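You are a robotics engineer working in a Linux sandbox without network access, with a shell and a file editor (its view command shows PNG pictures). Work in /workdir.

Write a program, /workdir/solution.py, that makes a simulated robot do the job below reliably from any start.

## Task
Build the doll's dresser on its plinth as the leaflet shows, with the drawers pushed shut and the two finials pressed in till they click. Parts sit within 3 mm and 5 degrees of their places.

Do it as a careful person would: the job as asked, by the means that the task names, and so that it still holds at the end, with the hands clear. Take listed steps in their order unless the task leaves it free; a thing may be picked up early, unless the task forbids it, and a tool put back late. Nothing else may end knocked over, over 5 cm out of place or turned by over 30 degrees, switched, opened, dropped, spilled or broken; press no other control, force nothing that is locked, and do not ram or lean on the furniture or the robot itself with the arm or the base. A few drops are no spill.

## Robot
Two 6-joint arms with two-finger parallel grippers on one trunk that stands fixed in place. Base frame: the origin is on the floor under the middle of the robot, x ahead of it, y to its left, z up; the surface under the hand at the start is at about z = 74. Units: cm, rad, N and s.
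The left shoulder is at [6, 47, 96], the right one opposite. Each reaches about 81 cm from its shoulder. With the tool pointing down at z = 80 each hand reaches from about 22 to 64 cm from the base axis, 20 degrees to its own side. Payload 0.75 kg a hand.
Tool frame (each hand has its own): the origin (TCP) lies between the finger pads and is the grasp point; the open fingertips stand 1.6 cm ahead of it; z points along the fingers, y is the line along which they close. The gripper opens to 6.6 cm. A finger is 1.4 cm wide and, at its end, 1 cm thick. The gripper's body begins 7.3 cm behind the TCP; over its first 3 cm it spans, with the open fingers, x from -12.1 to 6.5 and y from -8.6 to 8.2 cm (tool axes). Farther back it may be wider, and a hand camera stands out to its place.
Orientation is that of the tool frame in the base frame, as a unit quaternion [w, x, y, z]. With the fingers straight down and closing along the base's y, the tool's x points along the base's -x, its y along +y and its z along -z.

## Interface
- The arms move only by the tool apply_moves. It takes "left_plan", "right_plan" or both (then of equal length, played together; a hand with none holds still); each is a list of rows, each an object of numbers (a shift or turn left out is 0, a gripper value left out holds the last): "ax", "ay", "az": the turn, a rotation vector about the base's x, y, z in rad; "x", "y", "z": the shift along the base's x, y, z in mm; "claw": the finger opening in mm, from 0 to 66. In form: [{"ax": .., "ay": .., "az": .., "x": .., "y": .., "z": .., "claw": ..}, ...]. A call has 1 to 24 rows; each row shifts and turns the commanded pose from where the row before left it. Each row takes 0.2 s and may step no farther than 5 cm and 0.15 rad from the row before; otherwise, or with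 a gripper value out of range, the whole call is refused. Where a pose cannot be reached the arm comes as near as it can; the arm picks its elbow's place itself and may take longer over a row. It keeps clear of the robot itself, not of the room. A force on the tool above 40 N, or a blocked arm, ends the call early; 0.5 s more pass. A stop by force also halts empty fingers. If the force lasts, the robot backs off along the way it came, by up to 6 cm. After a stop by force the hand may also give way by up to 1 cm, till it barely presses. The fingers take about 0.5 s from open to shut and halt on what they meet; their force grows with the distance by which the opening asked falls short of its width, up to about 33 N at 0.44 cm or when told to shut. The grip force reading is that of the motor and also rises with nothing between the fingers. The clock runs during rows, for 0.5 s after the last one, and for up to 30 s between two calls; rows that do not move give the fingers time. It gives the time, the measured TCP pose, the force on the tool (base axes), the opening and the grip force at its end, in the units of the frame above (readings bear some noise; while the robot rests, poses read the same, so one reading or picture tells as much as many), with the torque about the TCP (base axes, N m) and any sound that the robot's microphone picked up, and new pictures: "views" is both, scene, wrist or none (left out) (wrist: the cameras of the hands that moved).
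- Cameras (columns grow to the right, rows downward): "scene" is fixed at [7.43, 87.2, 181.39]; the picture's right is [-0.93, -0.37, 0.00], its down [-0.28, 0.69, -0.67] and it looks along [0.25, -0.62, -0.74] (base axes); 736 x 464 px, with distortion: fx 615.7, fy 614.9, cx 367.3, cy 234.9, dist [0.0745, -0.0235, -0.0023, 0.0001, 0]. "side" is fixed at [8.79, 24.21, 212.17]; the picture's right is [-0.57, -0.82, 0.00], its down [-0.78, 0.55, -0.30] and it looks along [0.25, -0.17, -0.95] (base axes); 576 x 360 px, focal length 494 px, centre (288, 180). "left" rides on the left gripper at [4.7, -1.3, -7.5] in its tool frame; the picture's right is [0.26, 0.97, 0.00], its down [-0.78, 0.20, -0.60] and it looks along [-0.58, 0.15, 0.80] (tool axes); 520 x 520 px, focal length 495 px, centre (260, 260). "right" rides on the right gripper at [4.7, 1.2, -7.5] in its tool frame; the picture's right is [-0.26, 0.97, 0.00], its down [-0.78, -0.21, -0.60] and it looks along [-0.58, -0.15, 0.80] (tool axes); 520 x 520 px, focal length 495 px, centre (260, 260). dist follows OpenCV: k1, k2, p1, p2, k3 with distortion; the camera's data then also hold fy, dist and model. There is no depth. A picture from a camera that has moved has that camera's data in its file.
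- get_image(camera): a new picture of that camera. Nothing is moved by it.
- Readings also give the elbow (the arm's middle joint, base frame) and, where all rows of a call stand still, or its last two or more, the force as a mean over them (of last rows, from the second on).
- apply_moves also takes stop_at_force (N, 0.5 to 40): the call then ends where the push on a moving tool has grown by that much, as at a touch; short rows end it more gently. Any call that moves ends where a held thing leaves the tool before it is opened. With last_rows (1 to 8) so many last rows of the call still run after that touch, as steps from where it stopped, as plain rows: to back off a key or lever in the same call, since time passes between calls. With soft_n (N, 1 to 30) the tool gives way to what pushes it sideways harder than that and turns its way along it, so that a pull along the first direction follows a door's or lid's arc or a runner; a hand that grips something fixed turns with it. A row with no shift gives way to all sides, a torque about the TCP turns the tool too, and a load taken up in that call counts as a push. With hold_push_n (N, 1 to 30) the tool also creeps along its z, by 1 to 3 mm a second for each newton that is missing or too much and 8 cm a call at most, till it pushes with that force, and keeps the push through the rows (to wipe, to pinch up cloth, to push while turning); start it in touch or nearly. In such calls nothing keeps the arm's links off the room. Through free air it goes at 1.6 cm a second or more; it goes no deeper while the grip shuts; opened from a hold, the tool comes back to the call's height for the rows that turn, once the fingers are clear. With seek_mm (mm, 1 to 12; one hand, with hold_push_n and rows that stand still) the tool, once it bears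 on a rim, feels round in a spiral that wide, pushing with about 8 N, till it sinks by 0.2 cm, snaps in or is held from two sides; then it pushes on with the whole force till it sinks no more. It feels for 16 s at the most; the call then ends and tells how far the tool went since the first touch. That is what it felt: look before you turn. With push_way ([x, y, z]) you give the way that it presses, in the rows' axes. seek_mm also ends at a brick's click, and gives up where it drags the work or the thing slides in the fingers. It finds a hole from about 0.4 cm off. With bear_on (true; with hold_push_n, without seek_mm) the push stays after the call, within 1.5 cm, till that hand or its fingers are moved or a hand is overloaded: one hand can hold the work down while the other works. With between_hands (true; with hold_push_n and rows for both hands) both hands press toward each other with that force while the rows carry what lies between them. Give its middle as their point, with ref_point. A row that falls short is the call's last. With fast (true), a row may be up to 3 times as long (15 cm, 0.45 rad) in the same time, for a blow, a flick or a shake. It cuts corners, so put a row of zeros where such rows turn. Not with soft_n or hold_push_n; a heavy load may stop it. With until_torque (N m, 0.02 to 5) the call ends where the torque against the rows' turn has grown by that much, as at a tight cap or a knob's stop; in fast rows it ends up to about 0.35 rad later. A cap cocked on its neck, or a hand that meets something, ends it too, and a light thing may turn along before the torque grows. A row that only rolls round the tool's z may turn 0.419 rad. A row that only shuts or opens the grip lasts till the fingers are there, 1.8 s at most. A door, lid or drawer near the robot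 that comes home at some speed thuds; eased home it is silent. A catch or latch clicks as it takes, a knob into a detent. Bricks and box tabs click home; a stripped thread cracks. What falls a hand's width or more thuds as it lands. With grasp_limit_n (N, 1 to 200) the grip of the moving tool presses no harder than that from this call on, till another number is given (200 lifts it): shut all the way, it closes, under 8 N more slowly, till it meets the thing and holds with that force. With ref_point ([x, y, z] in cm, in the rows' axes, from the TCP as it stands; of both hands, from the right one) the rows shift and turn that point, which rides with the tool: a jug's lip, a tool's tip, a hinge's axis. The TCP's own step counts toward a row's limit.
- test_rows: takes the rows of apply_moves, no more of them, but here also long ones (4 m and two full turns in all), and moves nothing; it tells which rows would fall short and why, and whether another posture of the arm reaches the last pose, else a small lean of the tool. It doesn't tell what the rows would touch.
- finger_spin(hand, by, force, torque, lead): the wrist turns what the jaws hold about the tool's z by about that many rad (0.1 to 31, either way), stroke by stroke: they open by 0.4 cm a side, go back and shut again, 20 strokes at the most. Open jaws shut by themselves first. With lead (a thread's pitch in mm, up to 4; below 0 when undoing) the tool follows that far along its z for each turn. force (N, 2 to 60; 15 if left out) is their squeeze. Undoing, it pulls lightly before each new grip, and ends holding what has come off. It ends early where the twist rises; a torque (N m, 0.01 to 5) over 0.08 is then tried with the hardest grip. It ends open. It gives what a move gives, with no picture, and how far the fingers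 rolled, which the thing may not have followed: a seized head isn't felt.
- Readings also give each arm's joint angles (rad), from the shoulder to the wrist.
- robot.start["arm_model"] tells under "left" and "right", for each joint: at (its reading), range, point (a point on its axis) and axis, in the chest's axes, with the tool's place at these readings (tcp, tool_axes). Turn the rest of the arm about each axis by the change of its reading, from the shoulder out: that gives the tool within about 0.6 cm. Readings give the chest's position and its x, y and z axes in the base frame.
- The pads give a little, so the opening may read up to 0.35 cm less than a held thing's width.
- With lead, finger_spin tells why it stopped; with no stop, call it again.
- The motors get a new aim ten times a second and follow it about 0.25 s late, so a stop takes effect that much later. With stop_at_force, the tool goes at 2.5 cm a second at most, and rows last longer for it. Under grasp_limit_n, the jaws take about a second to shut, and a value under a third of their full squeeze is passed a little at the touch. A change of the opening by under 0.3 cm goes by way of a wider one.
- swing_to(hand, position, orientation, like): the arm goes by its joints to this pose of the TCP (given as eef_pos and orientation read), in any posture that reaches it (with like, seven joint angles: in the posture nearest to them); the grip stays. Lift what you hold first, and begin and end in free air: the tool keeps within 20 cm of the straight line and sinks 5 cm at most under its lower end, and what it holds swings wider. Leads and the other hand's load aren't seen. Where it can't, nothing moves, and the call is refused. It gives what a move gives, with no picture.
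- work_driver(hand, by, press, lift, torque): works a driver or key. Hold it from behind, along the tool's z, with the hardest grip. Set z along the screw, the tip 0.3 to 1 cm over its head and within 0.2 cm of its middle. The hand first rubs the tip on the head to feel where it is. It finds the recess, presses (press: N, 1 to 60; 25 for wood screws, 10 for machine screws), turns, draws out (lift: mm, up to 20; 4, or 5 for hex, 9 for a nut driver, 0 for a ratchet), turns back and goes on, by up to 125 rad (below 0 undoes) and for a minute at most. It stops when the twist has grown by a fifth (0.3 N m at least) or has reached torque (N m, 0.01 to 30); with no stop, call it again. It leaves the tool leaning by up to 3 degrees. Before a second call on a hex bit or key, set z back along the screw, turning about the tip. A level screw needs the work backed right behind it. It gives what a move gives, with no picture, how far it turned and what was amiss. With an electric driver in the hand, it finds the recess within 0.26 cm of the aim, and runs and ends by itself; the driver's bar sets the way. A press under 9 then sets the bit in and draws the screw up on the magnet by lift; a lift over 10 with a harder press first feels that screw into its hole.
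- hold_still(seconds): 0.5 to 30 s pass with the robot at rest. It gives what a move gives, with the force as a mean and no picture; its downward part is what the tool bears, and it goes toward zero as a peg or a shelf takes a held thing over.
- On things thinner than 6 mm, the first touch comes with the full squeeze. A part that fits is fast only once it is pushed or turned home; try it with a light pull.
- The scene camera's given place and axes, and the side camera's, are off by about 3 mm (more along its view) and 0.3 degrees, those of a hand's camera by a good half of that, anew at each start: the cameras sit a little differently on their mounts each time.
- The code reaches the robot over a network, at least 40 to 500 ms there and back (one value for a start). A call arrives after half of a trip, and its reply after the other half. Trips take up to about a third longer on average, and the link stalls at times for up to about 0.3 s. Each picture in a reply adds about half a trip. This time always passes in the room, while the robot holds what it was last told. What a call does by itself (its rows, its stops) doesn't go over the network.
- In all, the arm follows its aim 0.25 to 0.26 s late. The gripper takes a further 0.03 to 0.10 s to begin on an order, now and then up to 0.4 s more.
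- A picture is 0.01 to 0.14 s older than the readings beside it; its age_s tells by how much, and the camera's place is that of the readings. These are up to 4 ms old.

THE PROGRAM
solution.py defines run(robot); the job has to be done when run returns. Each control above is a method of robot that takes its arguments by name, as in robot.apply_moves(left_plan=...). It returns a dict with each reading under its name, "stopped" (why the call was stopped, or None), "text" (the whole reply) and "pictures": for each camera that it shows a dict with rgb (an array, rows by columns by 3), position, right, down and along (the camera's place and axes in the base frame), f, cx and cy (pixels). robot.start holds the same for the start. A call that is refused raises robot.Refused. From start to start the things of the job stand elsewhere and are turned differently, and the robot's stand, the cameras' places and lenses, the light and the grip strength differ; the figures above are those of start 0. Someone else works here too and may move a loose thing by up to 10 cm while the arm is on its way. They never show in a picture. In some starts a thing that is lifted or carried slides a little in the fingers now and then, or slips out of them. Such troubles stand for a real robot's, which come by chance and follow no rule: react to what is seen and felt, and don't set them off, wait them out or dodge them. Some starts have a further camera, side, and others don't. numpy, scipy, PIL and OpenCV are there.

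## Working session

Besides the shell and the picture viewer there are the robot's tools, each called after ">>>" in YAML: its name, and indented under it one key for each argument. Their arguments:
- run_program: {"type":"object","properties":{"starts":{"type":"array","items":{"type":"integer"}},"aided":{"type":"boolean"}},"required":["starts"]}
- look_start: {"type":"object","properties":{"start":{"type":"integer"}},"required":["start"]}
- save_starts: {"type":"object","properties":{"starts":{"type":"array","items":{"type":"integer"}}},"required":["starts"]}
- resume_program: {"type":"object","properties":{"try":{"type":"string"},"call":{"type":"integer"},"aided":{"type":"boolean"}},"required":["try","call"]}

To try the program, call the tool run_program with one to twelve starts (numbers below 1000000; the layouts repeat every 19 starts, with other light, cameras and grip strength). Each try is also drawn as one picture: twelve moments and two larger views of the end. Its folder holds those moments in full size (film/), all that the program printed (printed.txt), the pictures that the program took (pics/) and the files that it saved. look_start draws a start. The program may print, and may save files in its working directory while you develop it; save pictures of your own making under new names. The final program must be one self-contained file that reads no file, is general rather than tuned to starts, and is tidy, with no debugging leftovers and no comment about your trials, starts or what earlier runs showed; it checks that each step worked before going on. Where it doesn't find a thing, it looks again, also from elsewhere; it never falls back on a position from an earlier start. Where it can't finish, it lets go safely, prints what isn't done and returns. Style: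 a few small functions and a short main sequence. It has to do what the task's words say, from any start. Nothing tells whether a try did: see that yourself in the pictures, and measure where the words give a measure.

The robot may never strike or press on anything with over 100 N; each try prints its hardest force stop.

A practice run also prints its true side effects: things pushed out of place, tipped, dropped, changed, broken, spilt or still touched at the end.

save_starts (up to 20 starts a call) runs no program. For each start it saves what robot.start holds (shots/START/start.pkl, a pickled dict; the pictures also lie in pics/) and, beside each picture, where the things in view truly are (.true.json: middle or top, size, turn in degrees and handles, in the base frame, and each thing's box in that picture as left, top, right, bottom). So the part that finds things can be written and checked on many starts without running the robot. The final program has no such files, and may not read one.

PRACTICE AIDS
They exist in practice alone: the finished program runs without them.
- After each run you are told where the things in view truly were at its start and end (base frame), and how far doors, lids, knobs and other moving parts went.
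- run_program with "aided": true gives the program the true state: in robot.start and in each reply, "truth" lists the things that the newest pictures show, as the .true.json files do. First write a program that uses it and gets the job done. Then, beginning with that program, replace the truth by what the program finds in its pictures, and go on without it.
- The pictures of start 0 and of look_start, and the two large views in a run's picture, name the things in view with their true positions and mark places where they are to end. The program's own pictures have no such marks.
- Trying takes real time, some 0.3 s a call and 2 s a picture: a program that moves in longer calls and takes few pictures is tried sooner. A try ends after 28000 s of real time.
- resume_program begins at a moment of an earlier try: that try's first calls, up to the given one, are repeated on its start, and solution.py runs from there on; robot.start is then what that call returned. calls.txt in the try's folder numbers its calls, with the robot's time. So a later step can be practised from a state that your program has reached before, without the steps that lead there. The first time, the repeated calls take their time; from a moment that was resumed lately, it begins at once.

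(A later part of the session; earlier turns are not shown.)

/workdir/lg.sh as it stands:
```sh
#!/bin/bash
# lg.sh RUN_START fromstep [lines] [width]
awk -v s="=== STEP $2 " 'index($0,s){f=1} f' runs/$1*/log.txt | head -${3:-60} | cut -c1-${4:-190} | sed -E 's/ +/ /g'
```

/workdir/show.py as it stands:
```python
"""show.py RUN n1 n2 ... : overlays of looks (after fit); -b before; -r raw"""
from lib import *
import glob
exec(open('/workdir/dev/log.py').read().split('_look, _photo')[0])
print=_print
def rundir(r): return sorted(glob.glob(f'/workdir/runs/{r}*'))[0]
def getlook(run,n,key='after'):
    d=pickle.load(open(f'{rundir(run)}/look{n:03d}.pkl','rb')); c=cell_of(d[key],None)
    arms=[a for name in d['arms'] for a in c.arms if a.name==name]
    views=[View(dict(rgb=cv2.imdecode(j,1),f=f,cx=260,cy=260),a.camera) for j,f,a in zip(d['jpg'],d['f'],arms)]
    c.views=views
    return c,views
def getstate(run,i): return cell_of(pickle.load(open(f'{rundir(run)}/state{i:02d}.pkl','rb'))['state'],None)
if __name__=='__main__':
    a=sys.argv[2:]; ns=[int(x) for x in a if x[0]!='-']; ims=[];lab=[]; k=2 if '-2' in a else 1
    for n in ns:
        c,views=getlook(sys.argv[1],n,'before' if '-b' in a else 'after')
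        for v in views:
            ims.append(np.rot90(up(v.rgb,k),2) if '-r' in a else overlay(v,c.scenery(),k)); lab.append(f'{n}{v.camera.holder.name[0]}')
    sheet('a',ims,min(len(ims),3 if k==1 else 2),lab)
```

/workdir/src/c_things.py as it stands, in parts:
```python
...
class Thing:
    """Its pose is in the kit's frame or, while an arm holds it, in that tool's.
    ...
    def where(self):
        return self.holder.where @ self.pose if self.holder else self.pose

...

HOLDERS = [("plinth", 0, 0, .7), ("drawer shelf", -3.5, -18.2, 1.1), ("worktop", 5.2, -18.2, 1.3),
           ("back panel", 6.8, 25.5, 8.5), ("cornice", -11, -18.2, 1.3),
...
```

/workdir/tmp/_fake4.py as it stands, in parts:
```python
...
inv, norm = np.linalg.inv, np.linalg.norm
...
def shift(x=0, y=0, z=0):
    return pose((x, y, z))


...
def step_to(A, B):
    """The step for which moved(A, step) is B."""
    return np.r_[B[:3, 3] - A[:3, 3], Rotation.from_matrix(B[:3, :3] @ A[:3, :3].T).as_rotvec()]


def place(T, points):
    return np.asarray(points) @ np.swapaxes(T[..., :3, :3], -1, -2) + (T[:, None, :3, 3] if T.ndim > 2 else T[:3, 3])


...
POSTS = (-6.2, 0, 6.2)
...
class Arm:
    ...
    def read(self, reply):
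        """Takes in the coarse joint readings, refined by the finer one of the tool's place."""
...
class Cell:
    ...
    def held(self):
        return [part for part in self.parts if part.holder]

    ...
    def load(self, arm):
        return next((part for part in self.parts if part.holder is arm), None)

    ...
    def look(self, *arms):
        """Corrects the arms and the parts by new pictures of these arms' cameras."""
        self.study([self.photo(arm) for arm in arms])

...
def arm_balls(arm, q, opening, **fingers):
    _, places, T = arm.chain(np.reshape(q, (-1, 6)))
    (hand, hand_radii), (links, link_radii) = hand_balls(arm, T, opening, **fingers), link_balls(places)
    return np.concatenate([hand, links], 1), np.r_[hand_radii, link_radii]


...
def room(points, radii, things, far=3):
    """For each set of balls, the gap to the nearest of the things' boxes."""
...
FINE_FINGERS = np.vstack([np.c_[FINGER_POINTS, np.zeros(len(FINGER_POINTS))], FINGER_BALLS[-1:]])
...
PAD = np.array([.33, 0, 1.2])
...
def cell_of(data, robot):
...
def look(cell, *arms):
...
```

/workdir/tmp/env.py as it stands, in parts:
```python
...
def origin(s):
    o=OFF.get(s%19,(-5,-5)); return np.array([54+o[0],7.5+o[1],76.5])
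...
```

```bash
cd /workdir && python3 show.py 012_start23 21 22 23 && cat > tmp/t32.py <<'E'
import sys; sys.path.insert(0,'/workdir')
from show import *
import json
run=sys.argv[1]; name=sys.argv[2]
for n in map(int,sys.argv[3:]):
    d=pickle.load(open(f'{rundir(run)}/look{n:03d}.pkl','rb')); c=cell_of(d['after'],None); o=origin(int(run.split('start')[1]))
    print(n)
    for t in d['truth']:
        if name in t['name']:
            T=np.array(t['centre'])-o
            p=min([p for p in c.parts if name in p.name],key=lambda p:norm(p.where[:3,3]-T))
            print('   ',T,t['yaw']+90,t['tilt'],'| est',p.where[:3,3],np.degrees(step_to(np.eye(4),p.where)[3:]).round(1),f'{p.edges_found:.0f}/{p.edges_in_view:.0f}')
E
python3 tmp/t32.py 012_start23 'cupboard side' 20 21 22 23 24 25 26
```

```text
20
    [-0.4  0.   4.9] 0.0 0 | est [-0.36  0.03  4.91] [-0.1  0.   0. ] 53/59
    [-0.4  6.2  4.9] 0.0 0 | est [-0.35  6.2   4.9 ] [ 0. -0.  0.] 1/3
    [-0.4 -6.2  4.9] 0.0 0 | est [-0.37 -6.18  4.9 ] [-0.  -0.1 -0. ] 108/131
21
    [-0.4  0.   4.9] 0.0 0 | est [-0.34 -0.02  4.92] [ 0.1 -0.1 -0. ] 88/98
    [-0.4  6.2  4.9] 0.0 0 | est [-0.34  6.21  4.9 ] [-0.1  0.1 -0. ] 8/11
    [-0.4 -6.2  4.9] 0.0 0 | est [-0.36 -6.19  4.9 ] [-0.  -0.1 -0. ] 108/129
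22
    [-0.2 -0.1  5. ] 0.0 2 | est [-0.25 -0.08  4.96] [ 0.3  1.3 -0.1] 90/99
    [-0.3  6.2  4.9] 0.0 1 | est [-0.35  6.19  4.91] [0.1 0.1 0. ] 5/77
    [-0.3 -6.2  4.9] 0.0 0 | est [-0.36 -6.23  4.89] [0.  0.2 0.1] 78/88
23
    [-0.3 -0.1  5. ] 0.0 1 | est [-0.33 -0.08  4.99] [ 0.5 -0.2  0.1] 96/110
    [-0.3  6.2  4.9] 0.0 1 | est [-0.34  6.2   4.89] [ 0.2 -0.2 -0. ] 12/66
    [-0.3 -6.2  4.9] 0.0 0 | est [-0.33 -6.22  4.87] [0.1 0.1 0.2] 78/90
24
    [-0.1 -0.1  5. ] -1.0 4 | est [-0.35 -0.09  4.96] [ 0.8 -0.1 -0.1] 25/99
    [-0.2  6.1  5. ] 0.0 2 | est [-0.33  6.2   4.91] [-0.   0.2  0.1] 8/73
    [-0.2 -6.3  5. ] 0.0 2 | est [-0.27 -6.25  4.89] [0.3 1.2 0.1] 73/90
25
    [-0.3 -0.1  5.1] 0.0 1 | est [-0.34 -0.06  5.  ] [ 0.3 -0.   0.1] 78/87
    [-0.3  6.2  4.9] 0.0 0 | est [-0.31  6.17  4.92] [0.1 0.7 0.2] 10/62
    [-0.3 -6.2  4.9] 0.0 0 | est [-0.34 -6.21  4.84] [-0.3  0.1  0.1] 73/86
26
    [-0.2 -0.2  5. ] 0.0 4 | est [-0.25 -0.09  4.98] [0.8 1.7 0. ] 53/94
    [-0.2  6.   5. ] 0.0 3 | est [-0.35  6.18  4.9 ] [ 0.2 -0.2 -0. ] 7/70
    [-0.2 -6.4  4.9] 0.0 2 | est [-0.37 -6.33  4.85] [ 0.9  0.  -0. ] 64/88
```

View /workdir/tmp/a.png

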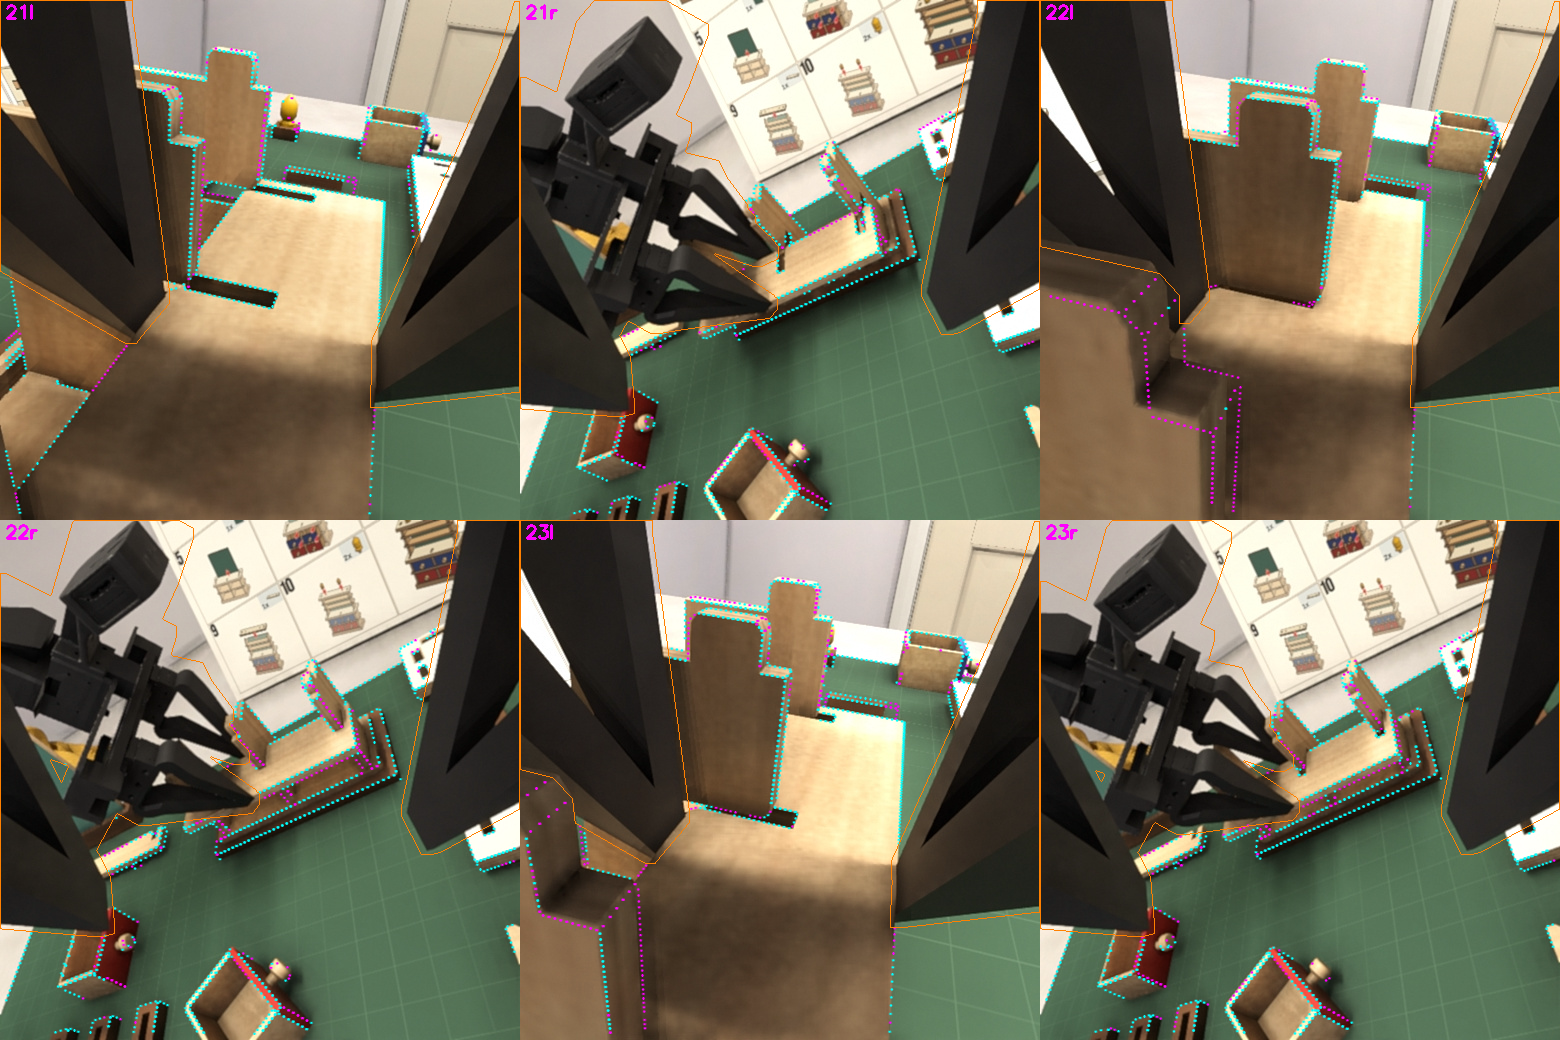

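```bash
cd /workdir && for s in 19 20 21 22 24 25 26 28 34 35 37; do echo "-- $s"; awk '/=== STEP 3 /{f=1} /=== STEP 4 /{f=0} f' runs/012_start$s/log.txt | grep -E 'take|togo|mate |MISHAP|let_go' | head -12 | sed -E 's/ +/ /g; s/changed [^t]*//; s/drawer shelf/ds/; s/cupboard side/cs/; s/^\[[0-9]+ [0-9]+s\]//' | cut -c1-130; done
```

```text
-- 19
 take ds at [ -3.5 -18.2 1.1] right w4.5 at [ 0. -5.1 0.3] z[ 0. 0.67 -0.74] cam[0. 0.7 0.7]
 take ds at [-13.2 -12.9 8.92] left w4.5 at [0. 1.5 0.3] z[ 0. -0.41 -0.91] cam[ 0. 0.9 -0.4]
 ds 328/352 togo 5.61 off -55.7 +1.6 -2.1|+0.0 +0.2 +0.4 true-est -0.7 +0.2 -0.2 yaw 0 tilt 0
 ds 291/311 togo 4.09 off -40.8 +0.1 +2.0|-0.1 +0.0 -0.1 true-est +0.3 +0.5 -0.3 yaw 0 tilt 0
 ds 161/170 togo 2.05 off -20.2 -0.1 +0.9|+0.3 +0.2 -0.1 true-est +0.2 -0.0 -0.3 yaw 0 tilt 0
 ds 209/229 togo 2.93 off -29.2 -0.0 +0.1|+0.3 +0.3 +0.1 true-est +0.3 -0.2 -0.4 yaw 0 tilt 0
 ds 151/158 togo 2.16 off -21.4 -0.6 +1.2|+0.4 +0.6 -0.1 true-est +0.5 -0.8 -0.4 yaw 0 tilt 0
 mate cs [-0.35 -6.2 4.9 ] 90/144 off +0.5 -0.9 -0.4|+1.3 +0.1 +0.3 true-est -0.0 -0.1 +0.4 yaw 0 tilt 2
 ds 197/233 togo 2.94 off -29.2 -0.6 +1.4|+0.4 +0.7 -0.2 true-est +0.5 -0.8 +0.5 yaw 0 tilt 1
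 ds 159/166 togo 1.85 off -18.4 -0.3 +0.5|+0.0 +0.0 +0.0 true-est +0.6 +0.1 -0.6 yaw 0 tilt 0
 ds 153/164 togo 1.34 off -13.3 -0.4 +0.8|+0.1 -0.3 -0.0 true-est +0.4 -0.5 -1.1 yaw 0 tilt 0
 let_go 
-- 20
 take ds at [ -3.5 -18.2 1.1] right w4.5 at [ 0. -5.1 0.3] z[ 0. 0.67 -0.74] cam[0. 0.7 0.7]
 take ds at [-13.14 -13.01 8.86] left w4.5 at [0. 1.5 0.3] z[ 0. -0.41 -0.91] cam[ 0. 0.9 -0.4]
 ds 117/332 togo 5.58 off -55.7 +3.5 +0.7|+1.8 +0.5 -0.1 true-est -0.6 -3.5 -2.9 yaw 0 tilt 5
 ds 280/299 togo 4.11 off -41.0 +0.2 +1.5|+0.1 -0.1 -0.3 true-est -0.3 +0.6 +0.3 yaw 0 tilt 0
 ds 148/156 togo 1.93 off -19.0 -0.3 +0.4|+0.0 -0.1 -0.3 true-est +0.3 +0.4 +0.3 yaw 0 tilt 0
 ds 128/142 togo 1.40 off -13.5 -0.1 +0.3|-0.1 -0.2 -0.3 true-est -0.1 +0.2 +0.3 yaw 0 tilt 0
 let_go 
 ds 165/175 togo 1.35 off -13.3 -0.3 -0.1|+0.1 +0.1 -0.3 true-est -0.1 +0.2 -0.2 yaw 0 tilt 0
 ds 171/204 togo 1.34 off -13.2 -0.2 +0.0|+0.1 +0.1 -0.2 true-est -0.2 -0.0 -0.1 yaw 0 tilt 0
 ds 153/200 togo 0.01 off -0.0 -0.2 -0.1|+0.0 -0.0 -0.1 true-est +0.5 +0.0 +0.0 yaw 0 tilt 0
-- 21
 take ds at [ -3.5 -18.2 1.1] right w4.5 at [ 0. -1.5 0.3] z[ 0. 0.41 -0.91] cam[ 0. -0.9 -0.4]
 ds 298/313 togo 5.76 off -57.6 +0.4 +1.6|-0.1 -0.5 +0.2 true-est +0.3 +0.7 +0.3 yaw 0 tilt 1
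 ds 245/258 togo 4.04 off -40.3 +0.3 +1.5|-0.2 -0.1 +0.1 true-est -0.0 +0.8 +0.4 yaw 0 tilt 0
 ds 137/144 togo 1.85 off -18.5 +0.6 +0.6|-0.2 -0.4 +0.2 true-est -0.3 +0.4 +0.2 yaw 0 tilt 0
 ds 134/140 togo 1.38 off -13.5 +0.2 +0.6|+0.1 -0.0 +0.0 true-est -0.3 -0.1 +0.0 yaw 0 tilt 0
 let_go 
 ds 150/157 togo 1.31 off -12.9 +0.2 -0.3|-0.1 -0.2 +0.1 true-est -0.4 -0.1 +0.2 yaw 0 tilt 0
 ds 119/133 togo 1.33 off -13.0 +0.1 -0.3|-0.0 -0.0 +0.1 true-est -0.3 -0.1 +0.0 yaw 0 tilt 0
 ds 93/130 togo 0.02 off +0.1 -0.0 -0.2|-0.2 -0.0 -0.0 true-est -0.4 +0.9 +0.0 yaw 0 tilt 0
-- 22
 take ds at [ -3.5 -18.2 1.1] right w4.5 at [ 0. -5.1 0.3] z[ 0. 0.67 -0.74] cam[0. 0.7 0.7]
 take ds at [-14.52 -10.21 9.66] left w4.5 at [0. 1.5 0.3] z[ 0. -0.41 -0.91] cam[ 0. 0.9 -0.4]
 ds 242/270 togo 5.66 off -56.3 -0.2 +2.6|+0.3 -0.5 -0.4 true-est -0.1 +0.2 +0.3 yaw 0 tilt 1
 ds 223/260 togo 4.06 off -40.3 -0.1 +0.6|+0.1 +0.3 +0.1 true-est -0.1 +0.2 +0.2 yaw 0 tilt 0
 ds 132/156 togo 1.90 off -18.8 -0.5 +0.2|-0.2 -0.0 +0.0 true-est +0.2 -0.0 -0.4 yaw 0 tilt 0
 ds 122/141 togo 1.32 off -12.8 +0.1 +0.6|+0.4 -0.2 -0.1 true-est +0.2 -0.0 +0.1 yaw 0 tilt 1
 let_go 
 ds 164/174 togo 1.28 off -12.4 -0.1 -0.0|-0.0 +0.2 +0.2 true-est +0.9 +0.1 -0.1 yaw 0 tilt 0
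 ds 132/141 togo 1.27 off -12.5 -0.1 -0.1|-0.0 -0.3 +0.2 true-est +0.9 +0.1 -0.1 yaw 0 tilt 0
 MISHAP in press the left arm stopped: out of reach
 MISHAP in seat the left arm stopped: out of reach
 MISHAP in recover the left arm stopped: out of reach
-- 24
 take ds at [ -3.5 -18.2 1.1] right w4.5 at [ 0. -1.5 0.3] z[ 0. 0.41 -0.91] cam[ 0. -0.9 -0.4]
 ds 275/288 togo 5.76 off -57.3 -0.8 +2.5|-0.0 -0.4 +0.4 true-est -0.0 -0.2 +0.4 yaw 0 tilt 0
 ds 249/262 togo 4.16 off -41.6 +0.1 +1.4|-0.2 -0.2 +0.1 true-est +0.1 +0.1 +0.5 yaw 0 tilt 0
 ds 136/144 togo 1.99 off -19.6 +0.0 +0.8|+0.1 -0.0 -0.1 true-est +0.7 +0.0 -0.1 yaw 0 tilt 0
 ds 132/140 togo 1.44 off -14.0 -0.1 +0.7|-0.0 -0.1 -0.1 true-est +0.2 +0.2 +0.0 yaw 0 tilt 0
 let_go 
 ds 150/158 togo 1.40 off -13.9 +0.2 -0.3|-0.0 -0.1 +0.1 true-est +0.4 -0.2 +0.1 yaw 0 tilt 0
 ds 105/140 togo 1.41 off -14.0 +0.2 -0.4|-0.0 -0.2 +0.1 true-est +0.5 -0.2 +0.1 yaw 0 tilt 0
 ds 97/130 togo -0.01 off +0.2 +0.0 -0.3|-0.2 -0.2 +0.1 true-est +0.2 +0.9 +0.1 yaw 0 tilt 0
-- 25
 take ds at [ -3.5 -18.2 1.1] right w4.5 at [ 0. -5.1 0.3] z[ 0. 0.67 -0.74] cam[0. 0.7 0.7]
 take ds at [-13.03 -21.34 9.89] left w4.5 at [0. 1.5 0.3] z[ 0. -0.41 -0.91] cam[ 0. 0.9 -0.4]
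 ds 62/280 togo 5.81 off -57.6 -0.4 +0.9|+1.0 +0.3 -0.5 true-est +0.1 +4.4 -8.1 yaw 0 tilt 28
 MISHAP in fit_in the ds is not to be seen in the left hand
 ds 40/287 togo 5.85 off -57.8 -0.7 +0.8|+2.9 +0.5 -0.6 true-est +0.3 +4.8 -8.0 yaw 0 tilt 27
 MISHAP in travel the left arm stopped: stopped in row 5 (left hand): the held thing left the tool; the commanded pose is now the 
 MISHAP in look_down_on the left arm stopped: stopped in row 5 (left hand): the held thing left the tool; the commanded pose is no
-- 26
 take ds at [ -3.5 -18.2 1.1] right w4.5 at [ 0. -5.1 0.3] z[ 0. 0.67 -0.74] cam[0. 0.7 0.7]
 take ds at [-12.96 -8.07 9.01] left w4.5 at [0. 1.5 0.3] z[ 0. -0.41 -0.91] cam[ 0. 0.9 -0.4]
 MISHAP in travel no free way for the right arm
 ds 299/321 togo 5.67 off -56.5 +2.6 -2.7|+0.5 -0.1 +0.2 true-est +0.0 -0.6 +0.5 yaw 0 tilt 1
 ds 256/291 togo 4.09 off -40.1 +0.3 +1.3|+0.1 +0.2 +0.3 true-est +1.1 -0.3 +0.2 yaw 0 tilt 0
 mate cs [-0.35 0. 4.9 ] 95/110 off +1.3 -0.5 +0.8|+0.0 +1.8 -0.3 true-est +0.2 -0.5 +0.2 yaw 0 tilt 2
 ds 172/201 togo 2.45 off -23.6 -3.1 +1.7|+0.1 +0.9 -0.6 true-est +1.0 +0.4 +0.1 yaw -1 tilt 1
 MISHAP in fit_in the cs is not in its place
 ds 303/330 togo 5.50 off -54.4 -1.9 +0.8|-0.3 +0.5 -0.2 true-est +0.6 -0.7 +0.0 yaw 0 tilt 1
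 mate cs [-0.35 0. 4.9 ] 66/83 off +0.9 -1.2 -0.3|+1.2 +0.5 +0.2 true-est -0.4 -1.8 +0.3 yaw 0 tilt 3
 ds 248/269 togo 5.69 off -56.7 -0.8 -0.4|-0.1 -0.1 +0.0 true-est +0.1 -0.0 +0.1 yaw 0 tilt 0
 ds 243/269 togo 3.92 off -39.2 +0.8 +0.0|-0.2 -0.1 +0.1 true-est +0.6 +0.4 -0.2 yaw 0 tilt 0
-- 28
 take ds at [ -3.5 -18.2 1.1] right w4.5 at [ 0. -1.5 0.3] z[ 0. 0.41 -0.91] cam[ 0. -0.9 -0.4]
 ds 284/288 togo 5.87 off -58.1 -0.4 +1.2|+0.1 -1.8 +0.6 true-est -0.3 +0.3 -0.4 yaw 0 tilt 2
 ds 238/245 togo 4.11 off -41.0 +0.4 +2.0|-0.2 -0.0 +0.0 true-est -0.4 -0.4 -0.1 yaw 0 tilt 0
 ds 132/136 togo 1.99 off -19.5 +0.2 +0.4|+0.0 +0.2 +0.2 true-est -0.3 -0.3 +0.3 yaw 0 tilt 0
 ds 125/131 togo 1.36 off -13.4 +0.3 +0.5|-0.1 +0.1 +0.2 true-est +0.5 -0.3 +0.1 yaw 0 tilt 0
 let_go 
 ds 154/157 togo 1.33 off -13.1 +0.2 -0.3|-0.0 -0.0 +0.1 true-est -0.2 -0.1 +0.2 yaw 0 tilt 0
 ds 157/186 togo 1.29 off -12.7 +0.5 -0.2|+0.1 -0.2 +0.1 true-est -0.5 -0.4 -0.1 yaw 0 tilt 0
 ds 170/197 togo 0.11 off -0.5 +0.1 -0.3|+0.0 -0.0 -0.6 true-est -0.1 -0.1 -0.1 yaw -1 tilt 0
-- 34
 take ds at [ -3.5 -18.2 1.1] right w4.5 at [ 0. -5.1 0.3] z[ 0. 0.67 -0.74] cam[0. 0.7 0.7]
 take ds at [-17.67 -7.72 7.9 ] left w4.5 at [0. 1.5 0.3] z[ 0. -0.41 -0.91] cam[ 0. 0.9 -0.4]
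 ds 308/321 togo 5.56 off -55.5 +0.3 +3.9|-0.2 -0.2 +0.0 true-est +0.3 -0.5 -0.1 yaw 0 tilt 0
 ds 292/313 togo 4.11 off -41.1 -0.4 +1.0|+0.0 -0.0 -0.2 true-est -0.2 -0.4 -0.2 yaw 0 tilt 0
 ds 160/176 togo 2.61 off -24.0 -0.7 +1.2|+0.0 +0.2 -0.6 true-est -0.2 -0.2 +0.5 yaw -1 tilt 0
 mate cs [-0.35 -6.2 4.9 ] 99/121 off +2.1 -1.4 +0.5|+1.7 +2.4 +0.3 true-est +0.4 -0.6 +0.5 yaw 0 tilt 4
 mate cs [-0.35 0. 4.9 ] 102/120 off +0.5 -1.6 -0.2|+1.7 +0.2 -0.0 true-est -0.0 -0.4 +0.2 yaw 0 tilt 3
 ds 186/214 togo 3.02 off -29.7 -0.1 +0.7|+0.2 -0.4 -0.6 true-est +0.1 -0.8 +0.3 yaw 0 tilt 0
 mate cs [-0.35 -6.2 4.9 ] 119/136 off +0.1 -1.3 -0.4|+1.5 +0.2 +0.4 true-est +0.4 -0.7 +0.4 yaw 0 tilt 3
 mate cs [-0.35 0. 4.9 ] 113/131 off +0.5 -1.0 -0.2|+1.6 -0.1 +0.0 true-est +0.0 -1.0 +0.2 yaw 0 tilt 3
 ds 135/156 togo 1.83 off -17.8 -0.7 +0.9|-0.2 -0.2 +0.4 true-est +0.4 +0.1 +0.6 yaw 0 tilt 0
 mate cs [-0.35 -6.2 4.9 ] 130/149 off +1.5 -0.6 +0.4|+0.4 +1.9 +0.2 true-est +0.0 -0.4 +0.6 yaw 0 tilt 2
-- 35
 take ds at [ -3.5 -18.2 1.1] right w4.5 at [ 0. -5.1 0.3] z[ 0. 0.67 -0.74] cam[0. 0.7 0.7]
 MISHAP in take the fingers do not get round the ds
 take ds at [ -3.58 -18.18 1.1 ] right w4.5 at [ 0. -5.1 0.3] z[ 0. 0.67 -0.74] cam[0. 0.7 0.7]
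 MISHAP in take the fingers do not get round the ds
 take ds at [ -3.57 -18.16 1.1 ] right w4.5 at [ 0. -3.2 0. ] z[ 0. 0.74 -0.67] cam[ 0. -0.7 -0.7]
 take ds at [-13.38 -7.51 9.18] left w4.5 at [0. 1.5 0.3] z[ 0. -0.31 -0.95] cam[ 0. -1. 0.3]
 MISHAP in travel no free way for the right arm
 ds 453/483 togo 5.71 off -57.1 -0.5 +0.6|-0.2 -0.3 +0.1 true-est -0.4 +0.3 +0.1 yaw 0 tilt 0
 ds 327/369 togo 4.21 off -42.0 -0.2 +0.0|+0.1 -0.1 +0.0 true-est -0.5 +0.2 -0.2 yaw 0 tilt 0
 ds 183/224 togo 1.78 off -17.7 +0.3 +0.3|-0.1 +0.2 -0.1 true-est +0.2 -0.3 -0.5 yaw 0 tilt 0
 ds 166/215 togo 1.45 off -14.1 -0.1 +1.4|-0.1 -0.3 -0.2 true-est +0.3 +0.1 -0.7 yaw 0 tilt 0
 let_go 
-- 37
 take ds at [ -3.5 -18.2 1.1] right w4.5 at [ 0. -5.1 0.3] z[ 0. 0.67 -0.74] cam[0. 0.7 0.7]
 take ds at [-17.51 -2.1 8.16] left w4.5 at [0. 1.5 0.3] z[ 0. -0.41 -0.91] cam[ 0. 0.9 -0.4]
 ds 266/284 togo 5.58 off -55.6 -0.7 +3.2|-0.4 +0.2 -0.1 true-est +0.2 -0.3 -0.3 yaw 0 tilt 0
 ds 249/268 togo 3.96 off -39.4 -0.1 +1.5|-0.1 -0.1 -0.0 true-est -0.1 +0.2 +0.3 yaw 0 tilt 0
 ds 172/203 togo 2.62 off -25.0 -1.8 -0.4|+4.9 +2.0 +0.8 true-est -0.5 -1.1 +0.0 yaw 1 tilt 5
 ds 176/186 togo 2.72 off -26.1 -0.4 -0.5|+4.8 +1.6 +1.2 true-est -0.8 -0.8 +0.1 yaw 1 tilt 5
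 mate cs [-0.35 -6.2 4.9 ] 88/94 off +0.5 -1.6 +0.1|+1.9 +0.3 +0.1 true-est +0.0 -0.4 -0.1 yaw 0 tilt 3
 mate cs [-0.35 0. 4.9 ] 82/110 off +0.4 -0.9 +0.4|+1.7 -0.2 +0.0 true-est -0.9 -1.1 -0.4 yaw 0 tilt 3
 ds 107/196 togo 2.80 off -27.1 -5.3 -1.3|+0.9 +0.4 +0.6 true-est +2.3 +1.6 +4.0 yaw 1 tilt 3
 ds 116/138 togo 2.67 off -25.4 -2.0 +1.8|+1.2 +2.3 +1.1 true-est +0.6 -0.7 -0.3 yaw 1 tilt 2
 mate cs [-0.35 0. 4.9 ] 43/79 off -0.0 -0.4 +0.6|+0.5 +1.8 +0.1 true-est +1.5 -2.6 +0.4 yaw 0 tilt 4
 ds 108/193 togo 2.63 off -25.8 -5.1 -3.2|+0.4 +1.3 +0.7 true-est +1.1 +0.7 +4.9 yaw 1 tilt 2
```

```bash
cd /workdir && cat > tmp/t33.py <<'E'
import sys,re; sys.path.insert(0,'/workdir')
from show import *
for s in (19,20,21,22,23,24,26,28,34,35,37):
    run=f'012_start{s}'; L=open(rundir(run)+'/log.txt').read(); L=L[L.index('=== STEP 3 '):]; L=L[L.index('fit_in'):]
    for n in list(map(int,re.findall(r' look(\d+) ',L)))[1:3]:
        c,v=getlook(run,n)
        if not c.held: continue
        p=c.held[0]; a=p.holder
        pts,r=arm_balls(a,a.angles,a.opening,fingers=FINE_FINGERS); out=[]
        for y in POSTS:
            side=Thing('cupboard side',shift(-.35,y,4.9))
            g=room(pts[0][:,None],r[:,None],[side]); k=g.argmin(); out.append(f'{g[k]:.2f}@{place(inv(a.where),pts[0][k]).round(1)}')
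        print(s,n,a.name[0],'pad',place(inv(p.pose),PAD),'x',p.where[0,3].round(1),*out)
E
python3 tmp/t33.py
```

```text
19 22 l pad [-0.    1.47  0.54] x -4.4 3.00@[-0.4 -6.  -8.6] 0.58@[-0.2  2.4  1.6] 0.74@[ 2.1  2.7 -4. ]
19 23 l pad [-0.01  1.49  0.5 ] x -2.3 3.00@[-0.4 -6.  -8.6] 0.56@[-0.2  2.4  1.6] 1.34@[ 2.1  2.7 -4. ]
20 22 l pad [0.   1.54 0.54] x -4.5 3.00@[-0.4 -6.  -8.6] 0.65@[-0.2  2.2  1.6] 0.21@[-0.2  3.9 -5.6]
20 23 l pad [0.   1.59 0.54] x -2.2 3.00@[-0.4 -6.  -8.6] 0.63@[-0.2  2.2  1.6] 0.86@[ 2.1  2.7 -4. ]
21 22 r pad [ 0.   -1.54  0.31] x -4.4 0.58@[-0.2 -3.9 -5.6] 0.59@[-0.2 -2.4  1.6] 3.00@[-0.4 -6.  -8.6]
21 23 r pad [-0.   -1.56  0.27] x -2.2 1.12@[ 2.1 -2.7 -4. ] 0.57@[-0.2 -2.4  1.6] 3.00@[-0.4 -6.  -8.6]
22 23 l pad [-0.    1.42  0.23] x -4.4 3.00@[-0.4 -6.  -8.6] 0.49@[-0.2  2.2  1.6] 0.44@[ 2.6  2.8 -4.8]
22 24 l pad [-0.01  1.47  0.23] x -2.2 3.00@[-0.4 -6.  -8.6] 0.46@[-0.2  2.2  1.6] 1.10@[ 2.1  2.7 -4. ]
23 21 l pad [-0.01  1.43  0.34] x -4.5 3.00@[-0.4 -6.  -8.6] 0.50@[-0.2  2.4  1.6] 0.54@[ 2.6  2.8 -4.8]
23 22 l pad [-0.02  1.42  0.28] x -2.3 3.00@[-0.4 -6.  -8.6] 0.44@[-0.2  2.4  1.6] 1.24@[ 2.6  2.8 -4.8]
24 21 r pad [-0.01 -1.46  0.41] x -4.5 0.62@[-0.2 -3.9 -5.6] 0.54@[-0.2 -2.2  1.6] 3.00@[-0.4 -6.  -8.6]
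24 22 r pad [-0.01 -1.51  0.4 ] x -2.3 1.17@[ 2.1 -2.7 -4. ] 0.60@[-0.2 -2.2  1.6] 3.00@[-0.4 -6.  -8.6]
26 22 l pad [0.   1.3  0.52] x -4.3 3.00@[-0.4 -6.  -8.6] 0.41@[-0.2  2.2  1.6] 0.80@[-0.2  3.9 -5.6]
26 23 l pad [0.   1.33 0.53] x -2.7 3.00@[-0.4 -6.  -8.6] 0.04@[-0.2  2.4  1.6] 1.23@[ 2.6  2.7 -4.8]
28 21 r pad [ 0.  -1.6  0.2] x -4.5 0.42@[-0.2 -3.9 -5.6] 0.65@[-0.2 -2.2  1.6] 3.00@[-0.4 -6.  -8.6]
28 22 r pad [-0.   -1.61  0.2 ] x -2.3 0.94@[ 2.1 -2.7 -4. ] 0.65@[-0.2 -2.2  1.6] 3.00@[-0.4 -6.  -8.6]
34 25 l pad [0.   1.41 0.29] x -4.5 3.00@[-0.4 -6.  -8.6] 0.42@[-0.2  2.2  1.6] 0.57@[ 2.6  2.7 -4.8]
34 26 l pad [-0.    1.44  0.29] x -2.7 3.00@[-0.4 -6.  -8.6] 0.32@[-0.2  2.4  1.6] 1.04@[ 2.6  2.7 -4.8]
35 48 l pad [0.24 1.47 0.39] x -4.6 3.00@[-0.4 -6.  -8.6] 0.53@[ 0.8 -2.2  1.6] 0.27@[-0.2 -3.9 -5.6]
35 49 l pad [0.24 1.45 0.39] x -2.1 3.00@[-0.4 -6.  -8.6] 0.56@[ 0.8 -2.4  1.6] 1.01@[-0.2 -3.9 -5.6]
37 25 l pad [-0.    1.41  0.41] x -4.3 3.00@[-0.4 -6.  -8.6] 0.47@[-0.2  2.2  1.6] 0.77@[-0.2  3.9 -5.6]
37 26 l pad [-0.01  1.35  0.38] x -2.8 3.00@[-0.4 -6.  -8.6] 0.20@[-0.2  2.4  1.6] 0.96@[ 2.6  2.7 -4.8]
```

```bash
cd /workdir && ./lg.sh 012_start25 3 36 170; echo; ./lg.sh 012_start22 3 200 250 | grep -A14 ' press ' | head -30
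```

```text
[76 150s] === STEP 3 drawer shelf
[76 150s] take drawer shelf at [ -3.5 -18.2 1.1] right w4.5 at [ 0. -5.1 0.3] z[ 0. 0.67 -0.74] cam[0. 0.7 0.7]
[79 159s] look18 r -0.2 +1.4 +1.7|+0.3 -0.3 +0.3 all 438/498
[79 159s] drawer shelf 176/208 at [ -3.55 -18.18 1.1 ] [ 0. -0.1 -0.1] changed -0.5 +0.2 -0.0|+0.0 -0.1 -0.1 true-est -0.5 -0.2 +0.0 yaw 0 tilt 0
[80 162s] r move +1.9 +12.8 -12.6 miss +1.5 -0.8 +2.8|+0.1 -0.5 +0.0 F [-12.8, -7.9, 3.6] open 5.5/0.1 
[81 164s] r move -1.5 +0.8 -2.8 miss +0.1 +1.0 +1.3|+0.0 +0.2 +0.0 F [-12.4, -8.4, 3.6] open 5.5/0.1 
[82 166s] r move -0.1 +9.0 -12.4 miss +0.5 +0.1 +1.2|-0.0 +0.1 +0.0 F [-13.8, -8.3, 3.8] open 5.5/0.1 
[84 170s] r move +0.0 +0.0 +27.0 miss -1.3 -1.4 -2.6|-0.4 +0.4 -0.3 F [2.9, 2.0, -4.7] open 4.39/32.9 
[84 170s] hand_over 
[86 174s] look19 r -0.5 -0.5 +0.1|-0.1 +0.0 +0.2 all 342/373
[86 174s] drawer shelf 101/109 at [-13.03 -21.34 9.89] [ -8.3 -4.2 -13.4] changed +0.1 -0.0 +0.9|-0.4 +0.7 -0.3 true-est +0.3 -0.6 -0.9 yaw -14 tilt 10
[86 174s] take drawer shelf at [-13.03 -21.34 9.89] left w4.5 at [0. 1.5 0.3] z[ 0. -0.41 -0.91] cam[ 0. 0.9 -0.4]
[90 182s] look20 l -1.9 -1.3 -0.5|+0.1 -0.1 -0.2 r -0.5 -0.1 +0.3|-0.0 +0.1 +0.0 all 704/766
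[90 182s] drawer shelf 235/246 at [-13.08 -21.36 9.81] [ -9.3 -4. -13.4] changed -0.7 +0.1 +0.7|-0.0 -1.0 +0.0 true-est -0.2 -0.4 +0.9 yaw -14 tilt 10
[91 186s] l move +2.0 -8.7 -15.5 miss +0.7 -0.5 +2.2|-0.2 -0.3 -0.1 F [-11.7, 12.4, 0.7] open 5.48/0.0 
[92 188s] l move -0.7 +0.5 -2.2 miss +1.4 -0.8 +1.8|-0.2 -0.2 +0.1 F [-1.0, 2.3, 1.8] open 5.48/0.1 
[93 190s] l move -1.4 +0.8 -1.8 miss +0.5 +1.1 -1.6|+0.1 +0.0 +0.3 F [-6.6, 6.4, 0.1] open 5.48/0.1 
[94 192s] l move -1.2 -9.3 -10.9 miss -0.7 -0.2 +1.1|-0.1 +0.0 -0.0 F [-12.1, 12.2, 0.9] open 5.48/0.0 
[97 197s] r move -2.2 -6.3 +9.9 miss -0.2 +0.2 -0.1|+0.1 +0.0 +0.1 F [7.7, 6.5, -3.3] open 5.49/0.1 
[98 199s] r move -4.2 -12.2 +19.0 miss -0.4 -0.1 -0.6|-0.0 -0.2 +0.2 F [7.9, 7.3, -3.3] open 5.49/0.0 
[98 199s] fit_in drawer shelf to [-0.35 0. 4.92]
[105 219s] look21 l +0.3 +0.7 -0.6|+0.3 -0.1 -0.0 r -0.5 +1.5 +0.4|+0.2 +0.0 +0.2 all 810/1168 MISSED drawer shelf 62/280
[105 219s] drawer shelf 62/280 togo 5.81 off -57.6 -0.4 +0.9|+1.0 +0.3 -0.5 changed -0.6 -0.4 +0.5|+0.4 +1.0 +0.4 true-est +0.1 +4.4 -8.1 yaw 0 tilt 28
[105 219s] MISHAP in fit_in the drawer shelf is not to be seen in the left hand
[105 219s] PRINT Trying again: the drawer shelf is not to be seen in the left hand.
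[105 219s] recover 
[107 219s] look22 l -0.3 +0.3 -0.7|+0.1 +0.1 -0.0 r -0.2 +0.3 +0.1|+0.0 -0.0 +0.0 all 797/1162 MISSED drawer shelf 40/287
[107 219s] drawer shelf 40/287 togo 5.85 off -57.8 -0.7 +0.8|+2.9 +0.5 -0.6 changed -0.9 +0.1 -0.4|+0.1 +1.7 +0.1 true-est +0.3 +4.8 -8.0 yaw 0 tilt 27
[107 219s] search ['drawer shelf'] -> []
[107 219s] search ['drawer shelf'] -> []
[107 219s] look_down_on -7 22
[108 242s] !! apply_moves stopped in row 5 (left hand): the held thing left the tool; the commanded pose is now the measured one ['stopped in row 5 (left hand): the he
[108 242s] MISHAP in travel the left arm stopped: stopped in row 5 (left hand): the held thing left the tool; the commanded pose is now the measured one
[108 242s] MISHAP in look_down_on the left arm stopped: stopped in row 5 (left hand): the held thing left the tool; the commanded pose is now the measured one
[108 242s] PRINT Trying again: the left arm stopped: stopped in row 5 (left hand): the held thing left the tool; the commanded pose is now the measured one.
[108 242s] recover 

[126 267s] press drawer shelf 0.0
[132 287s] look27 l -1.3 -3.1 +1.4|-0.0 -0.2 -0.6 r +1.5 -3.2 -3.2|-0.5 +0.3 -0.6 all 749/826
[132 287s] drawer shelf 132/141 togo 1.27 off -12.5 -0.1 -0.1|-0.0 -0.3 +0.2 changed +0.0 +0.1 -0.1|+0.0 -0.4 +0.0 true-est +0.9 +0.1 -0.1 yaw 0 tilt 0
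[133 290s] l move +10.8 +4.0 -0.8 miss -0.2 -0.4 -0.9|-0.1 -0.1 +0.3 F [-5.4, 6.1, 4.1] open 0.0/26.2 
[134 292s] MISHAP in press the left arm stopped: out of reach
[134 292s] MISHAP in seat the left arm stopped: out of reach
[134 292s] PRINT Trying again: the left arm stopped: out of reach.
[134 292s] recover 
[135 294s] MISHAP in recover the left arm stopped: out of reach
[135 294s] PRINT Trying again: the left arm stopped: out of reach.
[135 294s] recover 
[136 295s] MISHAP in recover the left arm stopped: out of reach
[136 295s] PRINT Trying again: the left arm stopped: out of reach.
[136 295s] recover 
[137 296s] MISHAP in recover the left arm stopped: out of reach
[137 296s] PRINT Trying again: the left arm stopped: out of reach.
[137 296s] stand_clear 
[137 296s] recover 
[143 320s] PRINT Not done: drawer shelf, worktop, back panel, red drawer, red drawer, blue drawer, blue drawer, rack side, rack side, plate shelf, plate shelf, cornice, finial, finial.
```

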